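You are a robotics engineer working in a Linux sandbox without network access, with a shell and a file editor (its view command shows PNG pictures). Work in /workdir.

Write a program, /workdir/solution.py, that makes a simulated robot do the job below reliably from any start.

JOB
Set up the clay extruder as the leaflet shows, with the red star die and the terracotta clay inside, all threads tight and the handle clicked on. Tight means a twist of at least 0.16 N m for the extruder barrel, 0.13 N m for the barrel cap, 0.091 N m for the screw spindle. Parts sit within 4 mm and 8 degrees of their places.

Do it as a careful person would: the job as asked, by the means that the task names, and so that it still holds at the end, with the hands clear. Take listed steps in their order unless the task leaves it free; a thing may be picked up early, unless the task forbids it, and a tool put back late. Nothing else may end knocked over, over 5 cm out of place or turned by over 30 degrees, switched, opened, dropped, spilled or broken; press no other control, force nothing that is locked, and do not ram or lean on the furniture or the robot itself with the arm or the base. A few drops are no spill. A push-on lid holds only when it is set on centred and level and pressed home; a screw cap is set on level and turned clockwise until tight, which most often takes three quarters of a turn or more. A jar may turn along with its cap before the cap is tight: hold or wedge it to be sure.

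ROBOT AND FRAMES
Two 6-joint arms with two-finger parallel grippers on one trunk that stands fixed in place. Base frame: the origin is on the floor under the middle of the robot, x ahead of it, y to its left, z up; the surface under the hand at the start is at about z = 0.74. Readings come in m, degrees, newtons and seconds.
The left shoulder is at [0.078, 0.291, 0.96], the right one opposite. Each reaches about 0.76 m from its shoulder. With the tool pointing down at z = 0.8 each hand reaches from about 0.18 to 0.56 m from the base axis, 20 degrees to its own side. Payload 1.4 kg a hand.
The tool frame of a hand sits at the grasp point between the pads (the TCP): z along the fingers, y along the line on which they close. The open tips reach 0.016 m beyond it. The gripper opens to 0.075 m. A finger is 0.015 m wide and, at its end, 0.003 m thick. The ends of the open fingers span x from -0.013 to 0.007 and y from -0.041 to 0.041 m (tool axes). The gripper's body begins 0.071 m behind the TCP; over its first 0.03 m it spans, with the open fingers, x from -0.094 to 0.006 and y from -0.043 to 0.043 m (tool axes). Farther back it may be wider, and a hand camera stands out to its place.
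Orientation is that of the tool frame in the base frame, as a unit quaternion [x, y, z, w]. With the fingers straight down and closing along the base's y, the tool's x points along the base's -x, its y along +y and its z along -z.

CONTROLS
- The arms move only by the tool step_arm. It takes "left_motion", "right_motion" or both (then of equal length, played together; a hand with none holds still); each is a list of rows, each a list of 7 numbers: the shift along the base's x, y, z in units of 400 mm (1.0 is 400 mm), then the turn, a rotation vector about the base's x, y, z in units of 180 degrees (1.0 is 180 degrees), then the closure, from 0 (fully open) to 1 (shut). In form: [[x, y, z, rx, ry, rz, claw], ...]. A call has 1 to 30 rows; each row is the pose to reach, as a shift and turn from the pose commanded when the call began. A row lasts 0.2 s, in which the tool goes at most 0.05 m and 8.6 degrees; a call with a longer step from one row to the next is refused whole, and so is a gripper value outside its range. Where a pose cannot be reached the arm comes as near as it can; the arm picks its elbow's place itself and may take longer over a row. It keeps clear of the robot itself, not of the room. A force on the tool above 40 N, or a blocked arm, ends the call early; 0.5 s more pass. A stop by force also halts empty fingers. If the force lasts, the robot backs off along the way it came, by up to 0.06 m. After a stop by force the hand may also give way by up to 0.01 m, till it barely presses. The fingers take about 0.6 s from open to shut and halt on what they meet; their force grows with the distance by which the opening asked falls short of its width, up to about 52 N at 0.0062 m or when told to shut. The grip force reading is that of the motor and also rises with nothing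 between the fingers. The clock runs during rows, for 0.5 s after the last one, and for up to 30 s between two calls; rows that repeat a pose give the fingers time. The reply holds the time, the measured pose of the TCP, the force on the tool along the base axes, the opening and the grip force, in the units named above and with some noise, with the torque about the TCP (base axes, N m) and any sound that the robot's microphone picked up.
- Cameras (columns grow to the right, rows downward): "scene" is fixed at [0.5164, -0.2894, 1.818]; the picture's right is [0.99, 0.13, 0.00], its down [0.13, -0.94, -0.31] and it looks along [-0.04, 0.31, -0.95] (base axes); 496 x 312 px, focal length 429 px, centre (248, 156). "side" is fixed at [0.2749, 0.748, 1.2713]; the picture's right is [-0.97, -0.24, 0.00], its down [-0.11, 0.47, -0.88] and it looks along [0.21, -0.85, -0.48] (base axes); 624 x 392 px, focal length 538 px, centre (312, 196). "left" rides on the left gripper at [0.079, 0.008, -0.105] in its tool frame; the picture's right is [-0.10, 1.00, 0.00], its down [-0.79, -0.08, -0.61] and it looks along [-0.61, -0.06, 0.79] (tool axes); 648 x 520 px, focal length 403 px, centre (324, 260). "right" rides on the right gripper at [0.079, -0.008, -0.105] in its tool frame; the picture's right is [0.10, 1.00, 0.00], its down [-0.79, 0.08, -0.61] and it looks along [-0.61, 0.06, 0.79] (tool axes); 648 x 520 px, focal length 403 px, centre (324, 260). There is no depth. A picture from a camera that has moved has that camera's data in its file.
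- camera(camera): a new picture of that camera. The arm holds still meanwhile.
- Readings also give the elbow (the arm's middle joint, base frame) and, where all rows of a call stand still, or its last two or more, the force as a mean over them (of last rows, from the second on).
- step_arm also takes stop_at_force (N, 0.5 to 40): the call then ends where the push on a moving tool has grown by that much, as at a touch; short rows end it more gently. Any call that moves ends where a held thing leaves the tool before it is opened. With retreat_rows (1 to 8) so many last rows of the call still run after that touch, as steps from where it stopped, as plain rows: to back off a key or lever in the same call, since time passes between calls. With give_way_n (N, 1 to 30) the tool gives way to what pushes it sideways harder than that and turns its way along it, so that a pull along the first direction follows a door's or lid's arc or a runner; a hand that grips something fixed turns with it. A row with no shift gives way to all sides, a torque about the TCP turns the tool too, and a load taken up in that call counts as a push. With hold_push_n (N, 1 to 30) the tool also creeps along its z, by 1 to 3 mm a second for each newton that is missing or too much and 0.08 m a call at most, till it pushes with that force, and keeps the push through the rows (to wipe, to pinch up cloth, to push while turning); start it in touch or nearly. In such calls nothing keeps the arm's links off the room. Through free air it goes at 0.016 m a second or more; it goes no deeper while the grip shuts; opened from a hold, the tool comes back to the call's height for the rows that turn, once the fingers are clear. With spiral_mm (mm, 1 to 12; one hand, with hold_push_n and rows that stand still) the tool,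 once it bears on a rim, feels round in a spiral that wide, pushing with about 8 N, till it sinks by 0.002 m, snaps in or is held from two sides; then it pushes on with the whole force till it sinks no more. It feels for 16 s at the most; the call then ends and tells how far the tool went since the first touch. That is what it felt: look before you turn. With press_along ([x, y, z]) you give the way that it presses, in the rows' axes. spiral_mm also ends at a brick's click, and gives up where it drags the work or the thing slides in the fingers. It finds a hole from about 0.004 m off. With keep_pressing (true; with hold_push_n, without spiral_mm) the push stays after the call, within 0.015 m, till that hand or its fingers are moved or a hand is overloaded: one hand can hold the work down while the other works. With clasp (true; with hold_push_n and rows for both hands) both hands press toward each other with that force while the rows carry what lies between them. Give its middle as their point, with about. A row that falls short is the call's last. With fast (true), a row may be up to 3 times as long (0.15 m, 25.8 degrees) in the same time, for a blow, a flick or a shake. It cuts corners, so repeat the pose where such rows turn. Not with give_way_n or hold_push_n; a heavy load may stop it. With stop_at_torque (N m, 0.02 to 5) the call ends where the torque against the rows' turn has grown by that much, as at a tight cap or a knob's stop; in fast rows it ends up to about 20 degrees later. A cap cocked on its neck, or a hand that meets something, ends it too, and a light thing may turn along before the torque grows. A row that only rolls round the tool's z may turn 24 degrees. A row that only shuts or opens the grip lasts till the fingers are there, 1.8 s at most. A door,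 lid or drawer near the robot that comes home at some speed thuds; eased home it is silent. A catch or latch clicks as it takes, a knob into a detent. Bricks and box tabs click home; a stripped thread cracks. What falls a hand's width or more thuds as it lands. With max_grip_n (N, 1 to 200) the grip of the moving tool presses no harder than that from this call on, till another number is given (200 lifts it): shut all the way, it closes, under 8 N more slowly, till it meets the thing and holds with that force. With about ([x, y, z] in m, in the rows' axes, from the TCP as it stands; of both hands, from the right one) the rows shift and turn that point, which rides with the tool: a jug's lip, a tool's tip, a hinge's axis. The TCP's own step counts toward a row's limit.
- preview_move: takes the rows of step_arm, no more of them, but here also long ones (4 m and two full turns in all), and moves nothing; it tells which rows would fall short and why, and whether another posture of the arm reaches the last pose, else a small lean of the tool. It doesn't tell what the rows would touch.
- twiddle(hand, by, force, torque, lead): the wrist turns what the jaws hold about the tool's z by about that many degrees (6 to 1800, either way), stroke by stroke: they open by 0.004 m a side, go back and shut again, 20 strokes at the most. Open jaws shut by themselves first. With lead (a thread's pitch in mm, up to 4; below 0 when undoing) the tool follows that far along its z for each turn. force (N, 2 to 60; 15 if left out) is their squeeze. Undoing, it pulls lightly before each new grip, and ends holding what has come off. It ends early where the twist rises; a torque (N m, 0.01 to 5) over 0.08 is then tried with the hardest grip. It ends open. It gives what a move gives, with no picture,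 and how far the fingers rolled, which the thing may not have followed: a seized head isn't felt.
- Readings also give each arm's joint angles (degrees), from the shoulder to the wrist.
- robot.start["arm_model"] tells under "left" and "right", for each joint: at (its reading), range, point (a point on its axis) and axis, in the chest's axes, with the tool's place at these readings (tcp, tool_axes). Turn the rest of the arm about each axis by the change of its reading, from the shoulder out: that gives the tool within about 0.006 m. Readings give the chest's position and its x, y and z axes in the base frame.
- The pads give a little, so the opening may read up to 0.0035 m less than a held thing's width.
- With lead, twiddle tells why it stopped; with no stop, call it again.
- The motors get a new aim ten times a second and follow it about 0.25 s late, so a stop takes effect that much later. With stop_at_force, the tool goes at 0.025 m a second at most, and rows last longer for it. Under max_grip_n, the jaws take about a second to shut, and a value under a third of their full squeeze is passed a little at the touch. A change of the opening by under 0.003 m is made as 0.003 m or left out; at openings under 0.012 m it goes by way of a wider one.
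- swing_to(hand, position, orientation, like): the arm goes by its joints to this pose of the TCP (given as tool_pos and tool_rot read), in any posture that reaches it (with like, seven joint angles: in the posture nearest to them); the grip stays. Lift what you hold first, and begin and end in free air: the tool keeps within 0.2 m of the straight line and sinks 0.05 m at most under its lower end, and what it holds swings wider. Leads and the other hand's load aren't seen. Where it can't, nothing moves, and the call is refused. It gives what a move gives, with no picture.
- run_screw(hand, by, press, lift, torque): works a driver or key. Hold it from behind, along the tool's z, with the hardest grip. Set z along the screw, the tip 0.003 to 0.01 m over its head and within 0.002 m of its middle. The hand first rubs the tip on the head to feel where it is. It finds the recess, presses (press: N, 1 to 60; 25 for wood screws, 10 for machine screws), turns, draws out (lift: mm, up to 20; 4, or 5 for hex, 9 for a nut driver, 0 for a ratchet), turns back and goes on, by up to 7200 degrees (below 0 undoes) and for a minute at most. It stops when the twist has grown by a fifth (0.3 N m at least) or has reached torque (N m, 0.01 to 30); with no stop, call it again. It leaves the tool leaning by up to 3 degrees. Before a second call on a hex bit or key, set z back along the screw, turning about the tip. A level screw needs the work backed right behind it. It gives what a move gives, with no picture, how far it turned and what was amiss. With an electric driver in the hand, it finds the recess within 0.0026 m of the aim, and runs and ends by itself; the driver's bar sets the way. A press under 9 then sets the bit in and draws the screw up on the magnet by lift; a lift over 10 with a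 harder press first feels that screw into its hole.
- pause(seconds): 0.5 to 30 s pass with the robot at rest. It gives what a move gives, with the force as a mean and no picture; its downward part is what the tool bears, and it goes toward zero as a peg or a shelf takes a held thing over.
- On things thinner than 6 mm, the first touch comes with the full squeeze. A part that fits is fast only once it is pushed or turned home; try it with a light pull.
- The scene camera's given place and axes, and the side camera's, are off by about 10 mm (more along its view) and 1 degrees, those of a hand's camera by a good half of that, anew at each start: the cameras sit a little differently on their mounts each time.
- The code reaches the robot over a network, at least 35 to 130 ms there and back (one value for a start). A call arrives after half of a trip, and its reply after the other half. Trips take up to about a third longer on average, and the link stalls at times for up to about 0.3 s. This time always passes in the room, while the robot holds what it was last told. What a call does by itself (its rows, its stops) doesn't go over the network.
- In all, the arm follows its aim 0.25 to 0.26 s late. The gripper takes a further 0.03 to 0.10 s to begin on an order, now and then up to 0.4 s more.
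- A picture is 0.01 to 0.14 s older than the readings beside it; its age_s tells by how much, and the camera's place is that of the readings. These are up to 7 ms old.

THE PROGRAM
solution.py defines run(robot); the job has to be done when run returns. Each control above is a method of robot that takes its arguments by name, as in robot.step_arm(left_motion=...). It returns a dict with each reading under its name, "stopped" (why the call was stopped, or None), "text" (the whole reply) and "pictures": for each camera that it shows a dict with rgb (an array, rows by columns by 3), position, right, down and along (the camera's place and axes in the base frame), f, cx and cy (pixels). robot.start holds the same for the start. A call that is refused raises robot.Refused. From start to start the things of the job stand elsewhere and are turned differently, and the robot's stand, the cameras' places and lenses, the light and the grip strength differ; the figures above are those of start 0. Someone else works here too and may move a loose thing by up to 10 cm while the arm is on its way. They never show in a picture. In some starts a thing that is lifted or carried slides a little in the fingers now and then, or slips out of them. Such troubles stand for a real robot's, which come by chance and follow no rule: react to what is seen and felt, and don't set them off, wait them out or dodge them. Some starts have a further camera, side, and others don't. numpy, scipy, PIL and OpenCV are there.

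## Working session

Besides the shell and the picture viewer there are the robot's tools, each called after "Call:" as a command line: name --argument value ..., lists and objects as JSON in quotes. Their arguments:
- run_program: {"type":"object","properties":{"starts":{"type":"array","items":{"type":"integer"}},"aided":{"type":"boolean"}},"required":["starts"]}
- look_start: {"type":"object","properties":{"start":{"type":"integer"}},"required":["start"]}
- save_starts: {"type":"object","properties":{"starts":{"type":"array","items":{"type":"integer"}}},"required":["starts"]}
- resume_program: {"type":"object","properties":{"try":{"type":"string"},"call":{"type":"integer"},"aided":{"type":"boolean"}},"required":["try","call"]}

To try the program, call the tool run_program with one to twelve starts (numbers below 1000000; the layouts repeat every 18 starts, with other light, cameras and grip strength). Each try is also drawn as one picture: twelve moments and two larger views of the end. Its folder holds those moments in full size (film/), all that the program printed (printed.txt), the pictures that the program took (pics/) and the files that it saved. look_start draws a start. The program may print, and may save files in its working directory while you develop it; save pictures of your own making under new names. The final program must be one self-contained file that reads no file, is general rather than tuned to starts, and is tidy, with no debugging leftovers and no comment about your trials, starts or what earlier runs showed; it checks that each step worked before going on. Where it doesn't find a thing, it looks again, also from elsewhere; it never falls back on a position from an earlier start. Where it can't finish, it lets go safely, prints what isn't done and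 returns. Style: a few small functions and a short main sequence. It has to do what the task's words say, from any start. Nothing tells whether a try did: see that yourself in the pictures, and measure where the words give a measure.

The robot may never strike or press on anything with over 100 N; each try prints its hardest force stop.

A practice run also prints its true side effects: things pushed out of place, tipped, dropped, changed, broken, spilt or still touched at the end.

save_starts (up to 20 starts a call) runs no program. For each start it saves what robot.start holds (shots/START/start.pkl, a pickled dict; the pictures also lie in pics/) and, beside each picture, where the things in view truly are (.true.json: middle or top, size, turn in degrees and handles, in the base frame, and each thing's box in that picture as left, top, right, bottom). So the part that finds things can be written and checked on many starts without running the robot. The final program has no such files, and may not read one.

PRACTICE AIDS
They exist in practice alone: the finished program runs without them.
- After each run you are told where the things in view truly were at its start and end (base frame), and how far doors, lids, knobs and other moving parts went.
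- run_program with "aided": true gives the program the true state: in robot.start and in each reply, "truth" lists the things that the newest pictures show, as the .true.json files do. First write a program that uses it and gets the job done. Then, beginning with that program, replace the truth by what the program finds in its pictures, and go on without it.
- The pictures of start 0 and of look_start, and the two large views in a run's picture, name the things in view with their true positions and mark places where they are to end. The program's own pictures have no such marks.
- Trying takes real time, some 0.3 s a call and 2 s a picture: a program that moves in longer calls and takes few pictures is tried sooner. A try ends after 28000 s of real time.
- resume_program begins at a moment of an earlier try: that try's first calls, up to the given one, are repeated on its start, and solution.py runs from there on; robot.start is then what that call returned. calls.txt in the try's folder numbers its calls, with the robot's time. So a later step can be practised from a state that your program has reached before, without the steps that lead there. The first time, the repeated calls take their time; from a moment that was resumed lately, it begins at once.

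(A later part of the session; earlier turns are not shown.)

```bash
cd /workdir; cat src/a_geom.py src/b_arm.py
```

```text
"""Sets up the clay extruder: die, barrel, clay, piston, cap, spindle and handle.

Lengths are in mm and angles in degrees; a pose is a 4 x 4 matrix in the base frame.
The left arm assembles. The right arm fetches far parts and watches from the side.
"""
import collections
import contextlib
import functools
import itertools
import math

import cv2
import numpy as np
from numpy.linalg import inv, norm
from scipy.spatial import ConvexHull, cKDTree
from scipy.spatial.transform import Rotation

TABLE = 740.0


class Setback(Exception):
    """A step did not work."""


# ---------------------------------------------------------------- poses and shapes

def frame(x=0.0, y=0.0, z=0.0, rx=0.0, ry=0.0, rz=0.0):
    """The pose with this shift and this rotation vector."""
    pose = np.eye(4)
    pose[:3, :3] = cv2.Rodrigues(np.radians([rx, ry, rz]))[0]
    pose[:3, 3] = x, y, z
    return pose


def apply(pose, points):
    return np.asarray(points) @ pose[:3, :3].T + pose[:3, 3]


def change(start, end):
    """The shift and the rotation vector, in base axes, from one pose to another."""
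    turn = Rotation.from_matrix(end[:3, :3] @ start[:3, :3].T).as_rotvec(degrees=True)
    return np.r_[end[:3, 3] - start[:3, 3], turn]


def changed(pose, step):
    moved = frame(0, 0, 0, *step[3:]) @ pose
    moved[:3, 3] = pose[:3, 3] + step[:3]
    return moved


def raised(pose, height):
    return frame(z=height) @ pose


def line(start, end, pace=30.0):
    """Poses along the straight way to end, at most pace mm or pace / 5 degrees apart."""
    step = change(start, end)
    count = math.ceil(max(norm(step[:3]), 5 * norm(step[3:]), 1e-6) / pace)
    return [changed(start, step * (i + 1) / count) for i in range(count)]


def pointing(yaw, pitch):
    """A tool that points down, pitched forward and then turned about the vertical."""
    return frame(rz=yaw) @ frame(ry=180 - pitch)


def heading(pose):
    """The yaw of a tool pose."""
    return math.degrees(math.atan2(-pose[0, 1], pose[1, 1]))


class Solid:
    """A convex body."""

    def __init__(self, points):
        hull = ConvexHull(np.array(points, float))
        self.corners = hull.points[hull.vertices]
        self.planes = np.unique(hull.equations.round(4), axis=0)

    def hides(self, eye, points, grow):
        """Whether the solid, grown a little, stands between the eye and each point."""
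        along = (points - eye) @ self.planes[:, :3].T
        reach = grow - self.planes[:, :3] @ eye - self.planes[:, 3]
        cuts = reach / np.where(abs(along) < 1e-9, 1e-9, along)
        enter = np.where(along < 0, cuts, 0).max(1)
        leave = np.where(along >= 0, cuts, 9).min(1)
        return (enter < leave) & (enter < 1 - 2 / norm(points - eye, axis=1))


def disc(radius, low, high, bevel=0.5, sides=48):
    rings = [(radius - bevel, low), (radius, low + bevel), (radius, high - bevel), (radius - bevel, high)]
    angles = np.arange(sides) * 2 * np.pi / sides
    return Solid([(r * math.cos(a), r * math.sin(a), z) for r, z in rings for a in angles])


def box(low, high, bevel=0.5):
    middle, half = np.add(high, low) / 2, np.subtract(high, low) / 2
    return Solid([middle + (half - bevel * (1 - axis)) * side
                  for side in itertools.product((-1, 1), repeat=3) for axis in np.eye(3)])


class Body:
    """Solids at a pose; tint is the range of their colour, if they have but one."""

    def __init__(self, solids, pose=None, tint=None):
        self.solids, self.pose, self.tint = list(solids), pose, tint

    @property
    def middle(self):
        corners = np.vstack([solid.corners for solid in self.solids])
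        return apply(self.pose, (corners.min(0) + corners.max(0)) / 2)

    def contour(self, view, spacing):
        """Points that the view sees on the solids' borders, each with the border's direction."""
        eye, found = apply(inv(self.pose), view.pose[:3, 3]), []
        for solid in self.solids:
            pixels = view.pixels(solid.corners, self.pose)
            ring = cv2.convexHull(pixels.astype(np.float32), returnPoints=False)[:, 0]
            marks = along_line(solid.corners[[*ring, ring[0]]], view, self.pose, spacing)
            for other in self.solids:
                if other is not solid:
                    marks = marks[~other.hides(eye, marks[:, :3], 0.4)]
            found.append(marks)
        return np.vstack(found)


class Fingers(Body):
    """The two fingers of a gripper, with the border that its own camera sees."""

    BORDER = [(-36.2, 1.25, -20), (-5.8, 0, 14.8), (6.8, 0, 14.8), (6.8, 2.8, 14.8), (6.8, 5.1, 2), (6.8, 6.1, -4),
              (6.8, 7.6, -12), (6.8, 13, -25)]

    def __init__(self, pose, gap):
        tip = [(x, y, z) for z, back, thick in ((15, -6, 3), (-4, -24, 7)) for x in (6, back) for y in (0, thick)]
        shank = tip[4:] + [(x, y, z) for z in (-55, -75) for x in (6, -75) for y in (0, 32)]
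        self.sides = [np.array([1, side, 1]) for side in (1, -1)]
        self.aside = np.array([0, gap / 2, 0])
        super().__init__([Solid((piece + self.aside) * side) for piece in (tip, shank) for side in self.sides], pose)

    def contour(self, view, spacing):
        return np.vstack([along_line(((self.BORDER + self.aside) * side)[::side[1]], view, self.pose, spacing)
                          for side in self.sides])


def along_line(corners, view, pose, spacing):
    """Rows of (point, normal in the picture), spacing pixels apart along a polyline."""
    sides = np.diff(view.pixels(corners, pose), axis=0)
    lengths = norm(sides, axis=1)
    marks = np.arange(spacing / 2, min(lengths.sum(), 4000), spacing)
    k = np.searchsorted(lengths.cumsum(), marks)
    left = ((lengths.cumsum()[k] - marks) / lengths[k])[:, None]
    return np.c_[corners[k] * left + corners[k + 1] * (1 - left), sides[k, ::-1] * [1, -1] / lengths[k, None]]


# ---------------------------------------------------------------- arms

JOINT_LOW = np.array([-148, -88, 2, -88, 2, -118.0])
JOINT_HIGH = np.array([173, 118, 175, 88, 178, 118.0])
FRICTION = np.array([0.45, 1.2, 1.0, 1.05, 0.9, 0.9])     # by which a moving link trails its aim
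SAG = np.array([0, -0.1, -0.25, 0, 0, 0])
STIFFNESS = np.array([1.4, 1.4, 1.4, 0.7, 0.175, 0.175])    # N m for each degree
UPPER_ARM, FOREARM, WRIST, HAND = 264.0, (245.0, 60.0), 74.0, (44.0, 0.0, 166.3)
OPEN = 75.0


def links(sign, q, errors=np.zeros((6, 3))):
    """The poses of an arm's six links and of its tool; sign is 1 for the left arm, -1 for the right."""
    places = errors + [(60, 300 * sign, 960), (20, 0, 0), (0, 0, UPPER_ARM), (FOREARM[0], 0, FOREARM[1]),
                       (WRIST, 0, 0), (0, 0, 0)]
    turns = [(0, 0, -sign * q[0]), (0, q[1], 0), (0, q[2] - 90, 0), (0, q[3], 0),
             (0, 0, sign * (q[4] - 90)), (-sign * q[5], 0, 0)]
    steps = [frame(*place, *turn) for place, turn in zip(places, turns)] + [frame(HAND[2], 0, -HAND[0], ry=90)]
    return list(itertools.accumulate(steps, np.matmul))


def angles(sign, pose):
    """The joint angles for a tool pose. Out of reach, the elbow comes out stretched."""
    x, y, z = apply(pose, np.negative(HAND)) - (60, 300 * sign, 960)
    azimuth = math.degrees(math.atan2(y, x))
    tool = frame(rz=-azimuth)[:3, :3] @ pose[:3, :3]
    pitch = (math.degrees(math.atan2(-tool[2, 2], tool[0, 2])) + 90) % 360 - 90
    side = math.degrees(math.asin(max(-1, min(1, tool[1, 2]))))
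    out = math.hypot(x, y) - 20 - WRIST * math.cos(math.radians(pitch))
    up = z + WRIST * math.sin(math.radians(pitch))
    lower = math.hypot(*FOREARM)
    span = min(max(math.hypot(out, up), 50), UPPER_ARM + lower - 0.01)
    lean = math.acos((UPPER_ARM**2 + span**2 - lower**2) / (2 * UPPER_ARM * span))
    bend = math.acos((UPPER_ARM**2 + lower**2 - span**2) / (2 * UPPER_ARM * lower))
    shoulder = math.degrees(math.atan2(out, up) - lean)
    elbow = 180 - math.degrees(bend - math.atan2(FOREARM[1], FOREARM[0]))
    rest = (frame(ry=pitch) @ frame(rz=side) @ frame(ry=90))[:3, :3].T @ tool
    roll = math.degrees(math.atan2(rest[1, 0], rest[0, 0]))
    return np.array([-sign * azimuth, shoulder, elbow, pitch + 90 - shoulder - elbow, 90 + sign * side, -sign * roll])


def camera_pose(picture):
    u, _, vt = np.linalg.svd(np.transpose([picture["right"], picture["down"], picture["along"]]))
    pose = frame(*np.multiply(picture["position"], 1000))
    pose[:3, :3] = u @ vt
    return pose


class Arm:
    """An arm that moves in true coordinates: its calibration and its friction are allowed for."""

    def __init__(self, robot, side):
        self.robot, self.side, self.sign = robot, side, 1 if side == "left" else -1
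        self.zero, self.errors, self.calibrated, self.stopped = np.zeros(6), np.zeros((6, 3)), False, False
        self.snaps, self.green = 0, np.float32([0.3, 0.2, 4.4])
        self.take(robot.start)
        self.aim, self.load, self.claw = self.joints.copy(), np.zeros(6), 0.0
        self.leads = np.array([SAG + FRICTION, SAG - FRICTION])
        self.drawn_mount = inv(links(self.sign, self.joints)[-1]) @ camera_pose(robot.start["pictures"][side])
        self.mount = self.drawn_mount
        self.home = self.joints_for(frame(270, 400 * self.sign, 980) @ pointing(10 * self.sign, 0))

    def take(self, reply):
        read = frame(*np.multiply(reply[self.side + "_tool_pos"], 1000))
        read[:3, :3] = Rotation.from_quat(reply[self.side + "_tool_rot"]).as_matrix()
        self.joints, self.gap, self.reply = angles(self.sign, read), 1000 * reply[self.side + "_finger_gap"], reply
        self.snaps += "snap" in reply["text"]

    def tool_at(self, joints):
        return links(self.sign, joints + self.zero, self.errors)[-1]

    @property
    def pose(self):
        return self.tool_at(self.joints)

    def joints_for(self, pose):
        q = angles(self.sign, pose)
        for _ in range(2):
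            q = angles(self.sign, pose @ inv(links(self.sign, q, self.errors)[-1]) @ links(self.sign, q)[-1])
        return q - self.zero

    def off_trunk(self, pose):
        """How far the hand's camera and its back stay from the robot's own shoulders and plinth."""
        camera, back = apply(pose, [self.mount[:3, 3], (-80, 0, -84)])
        plinth = [math.hypot(max(x - 187, 0), max(z - 865, 0)) - radius for (x, _, z), radius in ((camera, 12), (back, 47))]
        return min(*plinth, math.hypot(camera[0] - 60, max(abs(camera[1]) - 300, 0)) - 105)

    def slack(self, pose):
        """By about how many degrees a tool pose stays off the joints' ends, a stretched elbow and the trunk."""
        q = angles(self.sign, pose) - self.zero
        q = self.joints_for(pose) if 15 < q[2] + self.zero[2] < 60 else q
        return min(*q - JOINT_LOW, *JOINT_HIGH - q, 0.3 * (q[2] + min(self.zero[2], 0) - 19), self.off_trunk(pose) / 3)

    def send(self, aims, claws, **options):
        """Plays one row for each set of aimed joint angles."""
        start = links(self.sign, self.aim)[-1]
        rows = [[*(change(start, links(self.sign, q)[-1]) / [400, 400, 400, 180, 180, 180]).tolist(), claw]
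                for q, claw in zip(aims, claws)]
        reply = self.robot.step_arm(**{self.side + "_motion": rows}, **options)
        self.aim = np.array(aims[-1])
        return reply

    def spaced(self, aims):
        """The aims, with as many between them as the longest step of a row calls for."""
        rows = []
        for a, b in zip([self.aim, *aims], aims):
            count, excess = 1, 2
            while excess > 1:
                poses = [links(self.sign, q)[-1] for q in np.linspace(a, b, count + 1)]
                excess = max(max(norm(step[:3]) / 48, norm(step[3:]) / 8.4) for step in map(change, poses, poses[1:]))
                count = math.ceil(count * max(excess, 1))
            rows += list(np.linspace(a, b, count + 1)[1:])
        return rows

    def leads_at(self, q):
        """By how far the joints must be aimed ahead either way; the shoulder's friction grows with the reach."""
        reach = norm(apply(links(self.sign, q)[5], (60, 0, 0))[:2] - (60, 300 * self.sign))
        return self.leads * [1, (reach + 30) / 430, 1, 1, 1, 1]

    def follow(self, way, rest=1, free=True, gap=None, push=0.0, **options):
        """Takes the links through these joint angles, aiming ahead by friction; False if stopped.

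        With gap the fingers go there first. With push the tool bears straight down with that force.
        After a move in free air the aim is eased, and the friction is learned from what was missed.
        """
        if way and self.stopped:
            self.rest_here()
        aims, last, run, claw = [], self.joints, np.zeros(6), self.claw
        lead = self.aim - self.load - last
        if gap is not None:
            aims = [last + self.leads.mean(0)] * 2 if self.load.any() else []
            self.claw, self.load = float(1 - gap / OPEN), np.zeros(6)
        waiting = len(self.spaced(aims))
        aims += [aims[-1] if aims else self.aim] * (gap is not None)
        if push and not self.load.any():
            aims += [last + lead + share * push * self.give(last) for share in (0.5, 1)]
        for q in way:
            step = q - last
            run = np.where((step * run >= 0) | (abs(step) < 0.1), run + step, step)
            wanted = np.select([run > 0.05, run < -0.05], self.leads_at(q), lead)
            self.load = push * self.give(q) if push else np.zeros(6)
            if abs(wanted - lead).max() > 0.5:
                aims.append(last + wanted + self.load)
            aims.append(q + wanted + self.load)
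            last, lead = q, wanted
        aims += aims[-1:] * (rest + free) + [last + self.leads.mean(0)] * free
        aims = self.spaced(list(np.clip(aims, JOINT_LOW + 0.3, JOINT_HIGH - 0.3)))
        claws, short = [claw] * waiting + [self.claw] * (len(aims) - waiting), False
        for i in range(0, len(aims), 30):
            self.take(self.send(aims[i:i + 30], claws[i:i + 30], **options))
            short |= "out of reach" in self.reply["text"]
            if self.hindrance():
                break
        missed = last - self.joints
        LOG(self.side, 'missed', missed, 'run', np.clip(run, -9, 9).round(1))
        if short or self.hindrance():
            LOG(self.side, 'STOPPED', self.hindrance(), [l for l in self.reply['text'].split('\n') if 'out of reach' in l])
            self.aim, self.load, self.stopped = self.joints, np.zeros(6), True
            return not self.hindrance() and abs(missed).max() < 4
        if free and abs(missed).max() < 2.5:
            self.leads += np.clip(0.5 * missed, -0.4, 0.4) * [run > 0.05, run < -0.05]
        return True

    def hindrance(self):
        """What the last reply tells of a stop or of an arm that touched something."""
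        return self.reply["stopped"] or "; ".join(note for note in self.reply["text"].split("\n") if "leant on" in note)

    def rest_here(self):
        """Makes the present pose the commanded one; after a stop the command is not known."""
        self.aim, self.stopped = self.joints, False
        with contextlib.suppress(self.robot.Refused):
            self.take(self.robot.swing_to(hand=self.side, position=self.reply[self.side + "_tool_pos"],
                                          orientation=self.reply[self.side + "_tool_rot"],
                                          like=self.reply[self.side + "_joint angles"]))

    def straight(self, *poses, pace=30.0):
        return [self.joints_for(pose) for a, b in zip((self.pose,) + poses, poses) for pose in line(a, b, pace)]

    def play(self, way, **options):
        if not self.follow(way, **options):
            raise Setback(self.hindrance() or f"the {self.side} arm fell short")

    def move(self, *poses, pace=30.0, **options):
        self.play(self.straight(*poses, pace=pace), **options)

    def slopes(self, point, q=None):
        """How a degree at each joint shifts and turns the tool's point; one column for each joint."""
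        q = self.joints if q is None else q
        here = self.tool_at(q) @ frame(*point)
        return np.transpose([change(here, self.tool_at(q + step) @ frame(*point)) for step in np.eye(6)])

    def give(self, q):
        """By how far each joint is aimed past its place for each newton of downward push."""
        return -self.slopes((0, 0, 8), q)[2] * np.degrees(0.001) / STIFFNESS

    def settle(self, pose, point=(0, 0, 0), within=1.0, hover=0.0, tries=5):
        """Brings the tool's point to where the pose puts it, moving only joints that are worth their scatter.

        With hover it stays that much higher, where the shoulder alone can lower it to the place.
        """
        for _ in range(tries):
            slopes, weights = self.slopes(point), np.diag([1, 1, 0.3 if hover else 0.6, 0.5, 0.5, 0.3])
            sink = slopes[:, 1] / slopes[2, 1]
            weights[:2, 2] = -sink[:2] * bool(hover)
            miss = weights @ (change(self.pose @ frame(*point), pose @ frame(*point)) + hover * sink)
            LOG('settle', miss, round(norm(miss), 2))
            if norm(miss[:3]) < within and norm(miss[3:]) < 1:
                break
            options = []
            for used in list(itertools.product((0, 1), repeat=6))[1:]:
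                moving = weights @ slopes * used
                step = np.linalg.solve(moving.T @ moving + 0.01 * np.eye(6), moving.T @ miss)
                step /= max(1, abs(step).max() / 4)
                options.append((norm(miss - moving @ step) ** 2 + norm(0.2 * moving) ** 2, step))
            self.play([self.joints + min(options, key=lambda option: option[0])[1]])

    def sink(self, depth, point=(0, 0, 0), **options):
        """Lowers the tool's point by the shoulder alone, which keeps it from swaying."""
        step = np.eye(6)[1] * -depth / self.slopes(point)[2, 1]
        return self.follow(list(np.linspace(self.joints, self.joints + step, 2 + int(abs(depth) / 3))[1:]), **options)

    def back_off(self, distance, lift):
        """Draws the hand back along its fingers and lifts it, as far as the arm reaches."""
        poses = [self.pose @ frame(z=-0.6 * distance), raised(self.pose @ frame(z=-distance), lift)]
        self.follow(self.straight(*[pose for pose in poses if self.slack(pose) > -1]))

    def grip(self, gap, force=200):
        """Opens to gap; 0 shuts the fingers with that force."""
        self.follow([], free=False, gap=gap, max_grip_n=force)

    def look(self):
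        return View(self.robot.camera(camera=self.side)["pictures"][self.side], self)

    def eye_on(self, target, yaw, pitch, distance, aside=14.0):
        """The tool pose from which the camera sees target at that distance, clear of the fingertips."""
        pose = pointing(yaw, pitch)
        seen = apply(self.mount @ frame(rx=aside), (0, 0, distance))
        return frame(*(np.array(target) - apply(pose, seen))) @ pose

    def bearing(self, point):
        return math.degrees(math.atan2(point[1] - 300 * self.sign, point[0] - 60))
```

```bash
cd /workdir; cat src/e_parts.py src/f_room.py src/g_plan.py src/h_cell.py
```

```text
# ---------------------------------------------------------------- parts

# Tints: the ranges of coolness, warmth and lightness, as measured against the table.
RED, TERRACOTTA = ((-3, -0.6), (-0.3, 0.12), (-3, 3)), ((-1.15, -0.65), (0.25, 0.8), (-3, 3))
YELLOW, BLACK = ((-0.7, -0.2), (0.45, 3), (-3, 3)), ((-0.45, -0.1), (-0.35, 0.05), (-3, -0.3))
STEEL, CREAM = ((-0.4, 0), (-0.3, 0.05), (-3, 3)), ((-0.4, -0.15), (-0.2, 0.05), (-0.2, 3))

# twist: by how much a squeeze there can turn the part; roll: 90 if the fingers close along the part's z
Hold = collections.namedtuple("Hold", "x z width twist roll", defaults=[0])
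Thread = collections.namedtuple("Thread", "lead pitch hold twist")   # pitch, hold: of the grasp; twist: tight, in N m


class Part(Body):
    """A part. Its frame has the origin in the middle of its lower end, and z upward as it is built in.

    tilts: the ways it can lie on the table, the first as it comes and the others after a fall.
    holds: where it can be gripped, the first for building.
    pinch: the point of the tool that goes there. force: of the grip. entry, landing, seat: how high over
    the table its lower end is when it meets the rim, when it has gone in, and when it is home.
    """

    def __init__(self, name, solids, tint, tilts, holds, pinch, force, heights, thread=None):
        super().__init__(solids, tint=tint)
        self.name, self.holds, self.pinch, self.force, self.thread = name, holds, np.array(pinch, float), force, thread
        self.entry, self.landing, self.seat = heights
        self.travel, self.opening = (self.landing - 5, self.entry + 25), holds[0].width + 22
        corners = np.vstack([solid.corners for solid in solids])
        self.height, self.radius = corners[:, 2].max(), norm(corners[:, :2], axis=1).max()
        self.round = np.ptp(corners[:, 0]) < 1.2 * np.ptp(corners[:, 1])
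        self.even, self.fallen = len(solids) == 1, False   # even: the outline is the same at both ends
        if self.height < 50:
            twist = 20 * (self.radius > 0.8 * self.height)
            self.holds += [Hold(x, self.height / 2, self.height, twist, 90) for x in (0, 7)]
        self.rests = [self.grounded(frame(0, 0, 0, *tilt, 0) @ frame(z=-self.height / 2)) for tilt in tilts]
        self.points = filling(solids)
        self.state, self.holder, self.held, self.width, self.origin = "loose", None, None, holds[0].width, None
        self.pitch, self.yaw, self.level = 0.0, 0.0, self.landing

    def grounded(self, pose):
        """The pose, raised or lowered so that the part touches the table."""
        return raised(pose, TABLE - min(apply(pose, solid.corners)[:, 2].min() for solid in self.solids))

    def turned(self, pose, yaw):
        """The pose, turned about the vertical through the part's middle."""
        middle = apply(pose, (0, 0, self.height / 2))
        return frame(*middle, rz=yaw) @ frame(*-middle) @ pose

    def flipped(self, pose):
        return pose @ frame(z=self.height, ry=180)

    def turnings(self, pose, step):
        """The pose turned in all the ways whose outlines differ, step degrees apart."""
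        stands = abs(pose[2, 2]) > 0.7
        half = 90 if stands or self.even else 180
        return [pose] if stands and self.round else [self.turned(pose, yaw) for yaw in range(-half, half, step)]

    def lyings(self, spot, step):
        """The poses in which it can lie at that spot of the table."""
        rests = self.rests if self.fallen else self.rests[:1]
        return [pose for rest in rests for pose in self.turnings(frame(*spot) @ rest, step)]

    def grasp(self, pitch, hold=None):
        """The tool's pose in the part's frame when it grips there."""
        hold = hold or self.holds[0]
        return frame(hold.x, 0, hold.z, rx=hold.roll) @ pointing(0, pitch) @ frame(*-self.pinch)


def filling(solids, step=4.0):
    """Points that fill the solids."""
    found = []
    for solid in solids:
        low, high = solid.corners.min(0), solid.corners.max(0)
        axes = [np.linspace(a + 0.5, b - 0.5, math.ceil((b - a) / step) + 1) for a, b in zip(low, high)]
        grid = np.stack(np.meshgrid(*axes), -1).reshape(-1, 3)
        found.append(grid[(grid @ solid.planes[:, :3].T + solid.planes[:, 3]).max(1) < 1])
    return np.vstack(found)


def kit():
    """The parts in the leaflet's order. The handle's last tilt is one from which it topples onto its hub."""
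    ends = [(0, 0), (0, 90)]
    return [
        Part("die", [disc(12.8, 0, 13, 0.6)], RED, ends, [Hold(0, 9.5, 25.6, 0)], (2, 0, 12), 20, (66, 61.7, 61.7)),
        Part("barrel", [disc(21.3, 0, 22.3), disc(15, 22.3, 95, 1.4)], STEEL, [(0, 95), (0, 0)],
             [Hold(0, z, 30, 35) for z in (56, 78)], (0, 0, 6), 45, (66, 62.5, 56.7), Thread(2, 45, Hold(0, 70, 30, 0), 0.16)),
        Part("clay", [disc(10, 0, 49.5, 1.5)], TERRACOTTA, ends, [Hold(0, 39, 20, 20)], (1, 0, 10), 5, (152, 130, 75)),
        Part("piston", [disc(10.7, 0, 22, 1.2)], YELLOW, ends, [Hold(0, 17.5, 21.4, 0)], (2, 0, 12), 20, (152, 143, 125)),
        Part("cap", [disc(19.4, 0, 22)], BLACK, ends + [(0, -90)], [Hold(0, z, 38.8, 0) for z in (12, 7)], (1, 0, 9), 45,
             (152, 148, 142), Thread(2, 45, None, 0.13)),
        Part("spindle", [disc(3.8, 0, 51.5, 1.8), disc(13.2, 51.5, 67, 1), disc(4, 67, 79, 1.8)], STEEL, [(0, 90), (0, 80)],
             [Hold(0, 59, 26, 0), Hold(0, 33, 7.6, 50), Hold(0, 15, 7.6, 50)], (0, 0, 9), 45, (164, 160.3, 148.4),
             Thread(3, 55, None, 0.091)),
        Part("handle", [disc(11.5, 0, 12), box((-42, -11, 12), (42, 11, 24), 2.3)], YELLOW, [(0, 0), (0, 180), (90, 0), (0, 80)],
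             [Hold(0, 17, 22, 50), Hold(-22, 17, 22, 50), Hold(0, 11, 23, 50)], (1, 0, 10), 45, (227.4, 218, 216)),
    ]


# ---------------------------------------------------------------- clearance and ways

def finger_balls(gap):
    """Rows of (x, y, z, radius) that cover the fingers, in the tool frame."""
    balls = []
    for z, thick in ((13, 3), (7, 4), (0, 5.5), (-9, 7), (-20, 11), (-35, 19), (-52, 28)):
        radius = thick / 2 + 0.5
        for x in np.linspace(7 - radius, 0.88 * z - 19 + radius, 3 if z > 5 else 5):
            balls += [(x, side * (gap + thick) / 2, z, radius) for side in (1, -1)]
    return np.array(balls)


BODY_BALLS = np.array([(x, y, -84, 15) for x in (-8, -32, -56, -80) for y in (-36, -12, 12, 36)]
                      + [(-44, 0, z, 33) for z in (-115, -140, -170, -200)]
                      + [(x, 0, -115, 9) for x in (0, 15, 30, 45, 60)] + [(82, y, -110, 17) for y in (-8, 8)])


def placed(pose, balls):
    return np.c_[apply(pose, balls[:, :3]), balls[:, 3]]


def hand_balls(pose, gap):
    return placed(pose, np.vstack([finger_balls(gap), BODY_BALLS]))


def arm_balls(arm, q):
    """Balls along the arm from the shoulder to the wrist, and over the motor that stands out there."""
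    poses = links(arm.sign, q + arm.zero, arm.errors)
    joints = [pose[:3, 3] for pose in poses[1:5]] + [apply(poses[3], (WRIST, 0, 55))]
    return np.vstack([np.c_[np.linspace(a, b, 8), [45] * 8] for a, b in zip(joints, joints[1:])])


def whole_arm(arm, pose):
    return np.vstack([hand_balls(pose, arm.gap), arm_balls(arm, arm.joints_for(pose))])


def skin(balls):
    """Points on the surface of the balls."""
    return np.vstack([balls[:, :3] + balls[:, 3:] * side for side in np.vstack([np.eye(3), -np.eye(3)])])


class Room:
    """What stands in the way, as points."""

    def __init__(self, clouds):
        self.tree = cKDTree(np.vstack(clouds))

    def clearance(self, balls, enough=40.0):
        gaps = self.tree.query(balls[:, :3], distance_upper_bound=enough + balls[:, 3].max())[0] - balls[:, 3]
        return min(gaps.min(), enough)


def travel(arm, goal, room, load=None, gap=None):
    """Takes the tool, and the part it holds, to the goal by the shortest way that keeps clear."""
    cargo = np.zeros((0, 4)) if load is None else np.c_[apply(load.held, load.points[::5]), [3] * len(load.points[::5])]
    carried = np.vstack([finger_balls(gap or arm.gap), BODY_BALLS, cargo])

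    def clearance(q):
        pose = arm.tool_at(q)
        balls = np.vstack([placed(pose, carried), arm_balls(arm, q)])
        return min(room.clearance(balls), (balls[:, 2] - balls[:, 3]).min() - TABLE, 2 * arm.off_trunk(pose) + 20)

    def detours(pose):
        back = frame(rz=arm.bearing(pose[:3, 3]))[:3, 0]
        stops = [frame(*(-pull * back + (0, 0, lift))) @ pose
                 for lift, pull in ((50, 0), (50, 70), (110, 30), (100, 130), (180, 90))]
        return [()] + [(arm.joints_for(stop),) for stop in stops if arm.slack(stop) > 1]
    start, end = arm.joints, arm.joints_for(goal)
    if arm.slack(goal) < -1:
        raise Setback(f"the {arm.side} arm cannot reach that far")
    routes = [(*out, *middle, *into, end) for out in detours(arm.pose) for into in detours(goal)
              for middle in ((), (arm.home,))]
    routes.sort(key=lambda route: norm(np.diff([start, *route], axis=0), axis=1).sum() + 5 * len(route))
    ends = [(arm.tool_at(q)[:3, 3], clearance(q) - 3) for q in (start, end)]

    @functools.cache
    def lack(a, b):
        """By how much a leg comes too close; the room it needs grows with the distance from the two ends."""
        way = np.linspace(a, b, 3 + int(math.dist(a, b) / 3))
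        return max(min(35, *(least + 0.3 * norm(arm.tool_at(q)[:3, 3] - place) for place, least in ends)) - clearance(q)
                   for q in way)
    best = (math.inf, None)
    for route in routes:
        stops = [tuple(q) for q in (start, *route)]
        if best[0] > 0 and all(lack(a, b) < best[0] - 1 for a, b in zip(stops, stops[1:])):
            best = (max(map(lack, stops, stops[1:])), route)
    LOG('  travel', arm.side, len(best[1]), round(best[0], 1), [round(float(least)) for _, least in ends])
    arm.play(list(np.repeat(best[1], 2, 0)[:-1]), gap=gap)


# ---------------------------------------------------------------- choosing grasps

PITCHES = sorted({*range(-135, 136, 15), *range(25, 56, 5), -130, -55, -50, -40, 130, 140})
RISE = 45.0   # a part is approached from this far above

Grasp = collections.namedtuple("Grasp", "mark pitch hold gap pose")   # pose: of the part, once it is squeezed
NO_GRASP = Grasp(0, 0, None, 0, None)


def rating(arm, pose, gap, room):
    """How good a tool pose at the table is: above 0 it can be used, and 1 is ample."""
    marks = [(arm.slack(pose) - 1) / 10]
    if min(marks) > 0:
        balls = hand_balls(pose, gap)
        low = balls[:, 2] - balls[:, 3] - TABLE
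        marks += [(low.min() - 2) * 5, (low[-len(BODY_BALLS):].min() - 4) / 12]
    if min(marks) > 0:
        marks += [(max(min(room.clearance(balls + (0, 0, up, 0)) for up in (0, 15, 30)), 0) / 14) ** 1.5]
    if min(marks) > 0:
        marks += [(room.clearance(arm_balls(arm, arm.joints_for(pose))) - 5) / 20, (arm.slack(raised(pose, RISE)) - 1) / 10]
    return min(1.0, *marks)


def grips(part):
    """The (pitch, hold) pairs at which the fingers close on nothing but the hold."""
    def fouls(pitch, hold):
        x, y, z = apply(inv(part.grasp(pitch, hold)), part.points).T
        return ((x < 10) & (x > 0.88 * z - 22) & (z < 19) & ((abs(y) > hold.width / 2 + 0.8) | (z < -64))).any()
    return [(pitch, hold) for hold in part.holds for pitch in PITCHES if not fouls(pitch, hold)]


def grasps(arm, part, pose, room, choices, plain=False):
    """The best grasp for each (pitch, hold) of the part at that pose; plain leaves out the slanted ones."""
    free = part.round and abs(pose[2, 2]) > 0.7
    spins = range(0, 360, 30 if plain else 10) if free else (0, 180) if plain or not part.round else range(0, 360, 15)
    ends = [pose, part.flipped(pose)] if part.even and not part.thread and not free else [pose]
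    alike, own, best = [end @ frame(rz=spin) for end in ends for spin in spins], Room([apply(pose, part.points)]), {}
    twists = (0,) if free or plain else (0, -20, 20, -35, 35, -50, 50)
    for spare, (pitch, hold), twist in itertools.product((17,) if plain else (17, 7), choices, twists):
        gap = min(OPEN, (hold.width + 20 * abs(math.sin(math.radians(twist)))) / math.cos(math.radians(twist)) + spare)
        hand = part.grasp(pitch, hold)
        for spun in alike if abs(twist) <= hold.twist else ():
            if (spun @ hand)[2, 2] > -0.55:
                continue
            middle = apply(spun, (hold.x, 0, hold.z))
            turned = frame(*middle, rz=twist) @ frame(*-middle) @ spun
            tool = turned @ hand
            askew = abs((heading(tool) - arm.bearing(middle) + 180) % 360 - 180)
            worth = (1 - abs(twist) / 70) * (1 - abs(tool[2, 1])) * (1 - askew / 2000) * (1 if hold is part.holds[0] else 0.7)
            worth *= (spare / 17) ** 2
            so_far = best.get((pitch, hold), NO_GRASP).mark
            mark = worth > so_far and worth * rating(arm, tool, gap, room)
            if mark > so_far and twist:
                swing = room.clearance(np.c_[apply(turned, part.points[::5]), [2] * len(part.points[::5])])
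                mark *= min(1, max(swing / 8, 0.3), own.clearance(hand_balls(tool, gap)) / 5)
            if mark > so_far:
                best[pitch, hold] = Grasp(mark, pitch, hold, gap, turned)
    return best


def turning_range(arm, axis, grasp, heights, span=110):
    """The least and the greatest yaw, at most span apart, at which a grasp reaches these heights on the axis."""
    ahead = round(arm.bearing(axis))
    yaws = [yaw for yaw in range(ahead - 55, ahead + 56, 5)
            if all(arm.slack(frame(*axis + (0, 0, z), rz=yaw) @ grasp) > 5 for z in heights)]
    if not yaws:
        return None
    spare = max(yaws[-1] - yaws[0] - span, 0) / 2
    return yaws[0] + spare, yaws[-1] - spare


def building_grips(cell, part):
    """The (pitch, hold) pairs with which the left hand can build the part in, and how well each suits that."""
    suits, room = {}, cell.room(without=part)
    for pitch, hold in grips(part):
        hand = part.grasp(pitch, hold)
        yaws = hold is part.holds[0] and 25 <= pitch <= 90 and turning_range(cell.left, cell.axis, hand, part.travel)
        if yaws:
            tool = cell.on_axis(part.landing, np.mean(yaws)) @ hand
            body = placed(tool, BODY_BALLS)
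            clear = min(room.clearance(body), (body[:, 2] - body[:, 3]).min() - TABLE)
            ample = min(1, np.ptp(yaws) / (80 if part.thread else 30), clear / 12, cell.left.slack(tool) / 11)
            suits[pitch, hold] = ample - pitch / 2000 - max(pitch - 60, 0) / 250
    return {grip: suit for grip, suit in suits.items() if suit > 0}


def building_grasp(cell, part, pose, room, suits, plain=False):
    options = grasps(cell.left, part, pose, room, suits, plain).items()
    return max([grasp._replace(mark=grasp.mark * suits[grip]) for grip, grasp in options], key=lambda grasp: grasp.mark,
               default=NO_GRASP)


def staging(cell, part, room, suits):
    """How to lay the part where the left hand can take it well: (mark, arm, grasp, new pose)."""
    takes = {arm: grasps(arm, part, part.pose, room, grips(part)) for arm in (cell.left, cell.right)}
    spots = [(x, y) for x in range(320, 541, 40) for y in range(-120, 441, 40)]
    reach = max(part.radius, part.height / 2)
    spare = {spot: room.clearance(np.array([[*spot, TABLE + 10, reach]]), 60) for spot in spots}
    spots.sort(key=lambda spot: norm(np.subtract(spot, (370, part.middle[1] / 2 + 30))) / 6 - spare[spot])
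    ideal = max((grasp.mark for take in takes.values() for grasp in take.values()), default=0)
    best = (0, None, None, None)
    for spot in [spot for spot in spots if spare[spot] > 20][:14]:
        for pose in part.lyings(spot, 30) if best[0] < 0.85 * ideal else ():
            then = building_grasp(cell, part, pose, room, suits, True).mark
            then = then or 0.01 * (math.dist(spot, part.middle[:2]) > 50)   # a stop on the way to a better place
            for arm, take in takes.items():
                choices = [grip for grip in take if take[grip].mark * then > best[0] / 0.95]
                for grip, put in grasps(arm, part, pose, room, choices, True).items():
                    mark = take[grip].mark * min(put.mark / (1 if put.hold is part.holds[0] else 0.7), then)
                    if mark > best[0]:
                        best = (mark, arm, take[grip], put.pose)
    return best


# ---------------------------------------------------------------- the work cell

class Cell:
    """The arms, the stand with what is built on it, the loose parts and the things to keep clear of."""

    def __init__(self, robot):
        self.robot, self.left, self.right = robot, Arm(robot, "left"), Arm(robot, "right")
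        self.tower, self.parts = Body(STAND), kit()
        self.clutter, self.top = np.zeros((0, 3)), 65.9

    @property
    def axis(self):
        return self.tower.pose[:3, 3]

    def on_axis(self, height, yaw=0.0):
        return frame(*self.axis + (0, 0, height), rz=yaw)

    def other(self, arm):
        return self.right if arm is self.left else self.left

    def room(self, arm=None, without=None):
        """Everything on the table but one part and, if an arm is named, the other arm."""
        others = [part for part in self.parts if part is not without]
        clouds = [apply(part.pose, part.points) for part in others if part.pose is not None]
        clouds += [apply(self.on_axis(part.level, part.yaw), part.points) for part in others if part.state == "offered"]
        if arm:
            clouds.append(skin(whole_arm(self.other(arm), self.other(arm).pose)))
        return Room([self.clutter, apply(self.tower.pose, filling(STAND, 6)), *clouds])

    def swallows(self, part):
        """Whether the part sinks out of sight in the tower."""
        return part.seat + part.height < self.top

    def add(self, part):
        """Counts the part as built in."""
        part.pose, part.state = self.on_axis(part.seat, part.yaw), "built"
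        self.tower.solids += [Solid(apply(inv(self.tower.pose) @ part.pose, solid.corners)) for solid in part.solids]
        self.top = max(self.top, part.seat + part.height)
```

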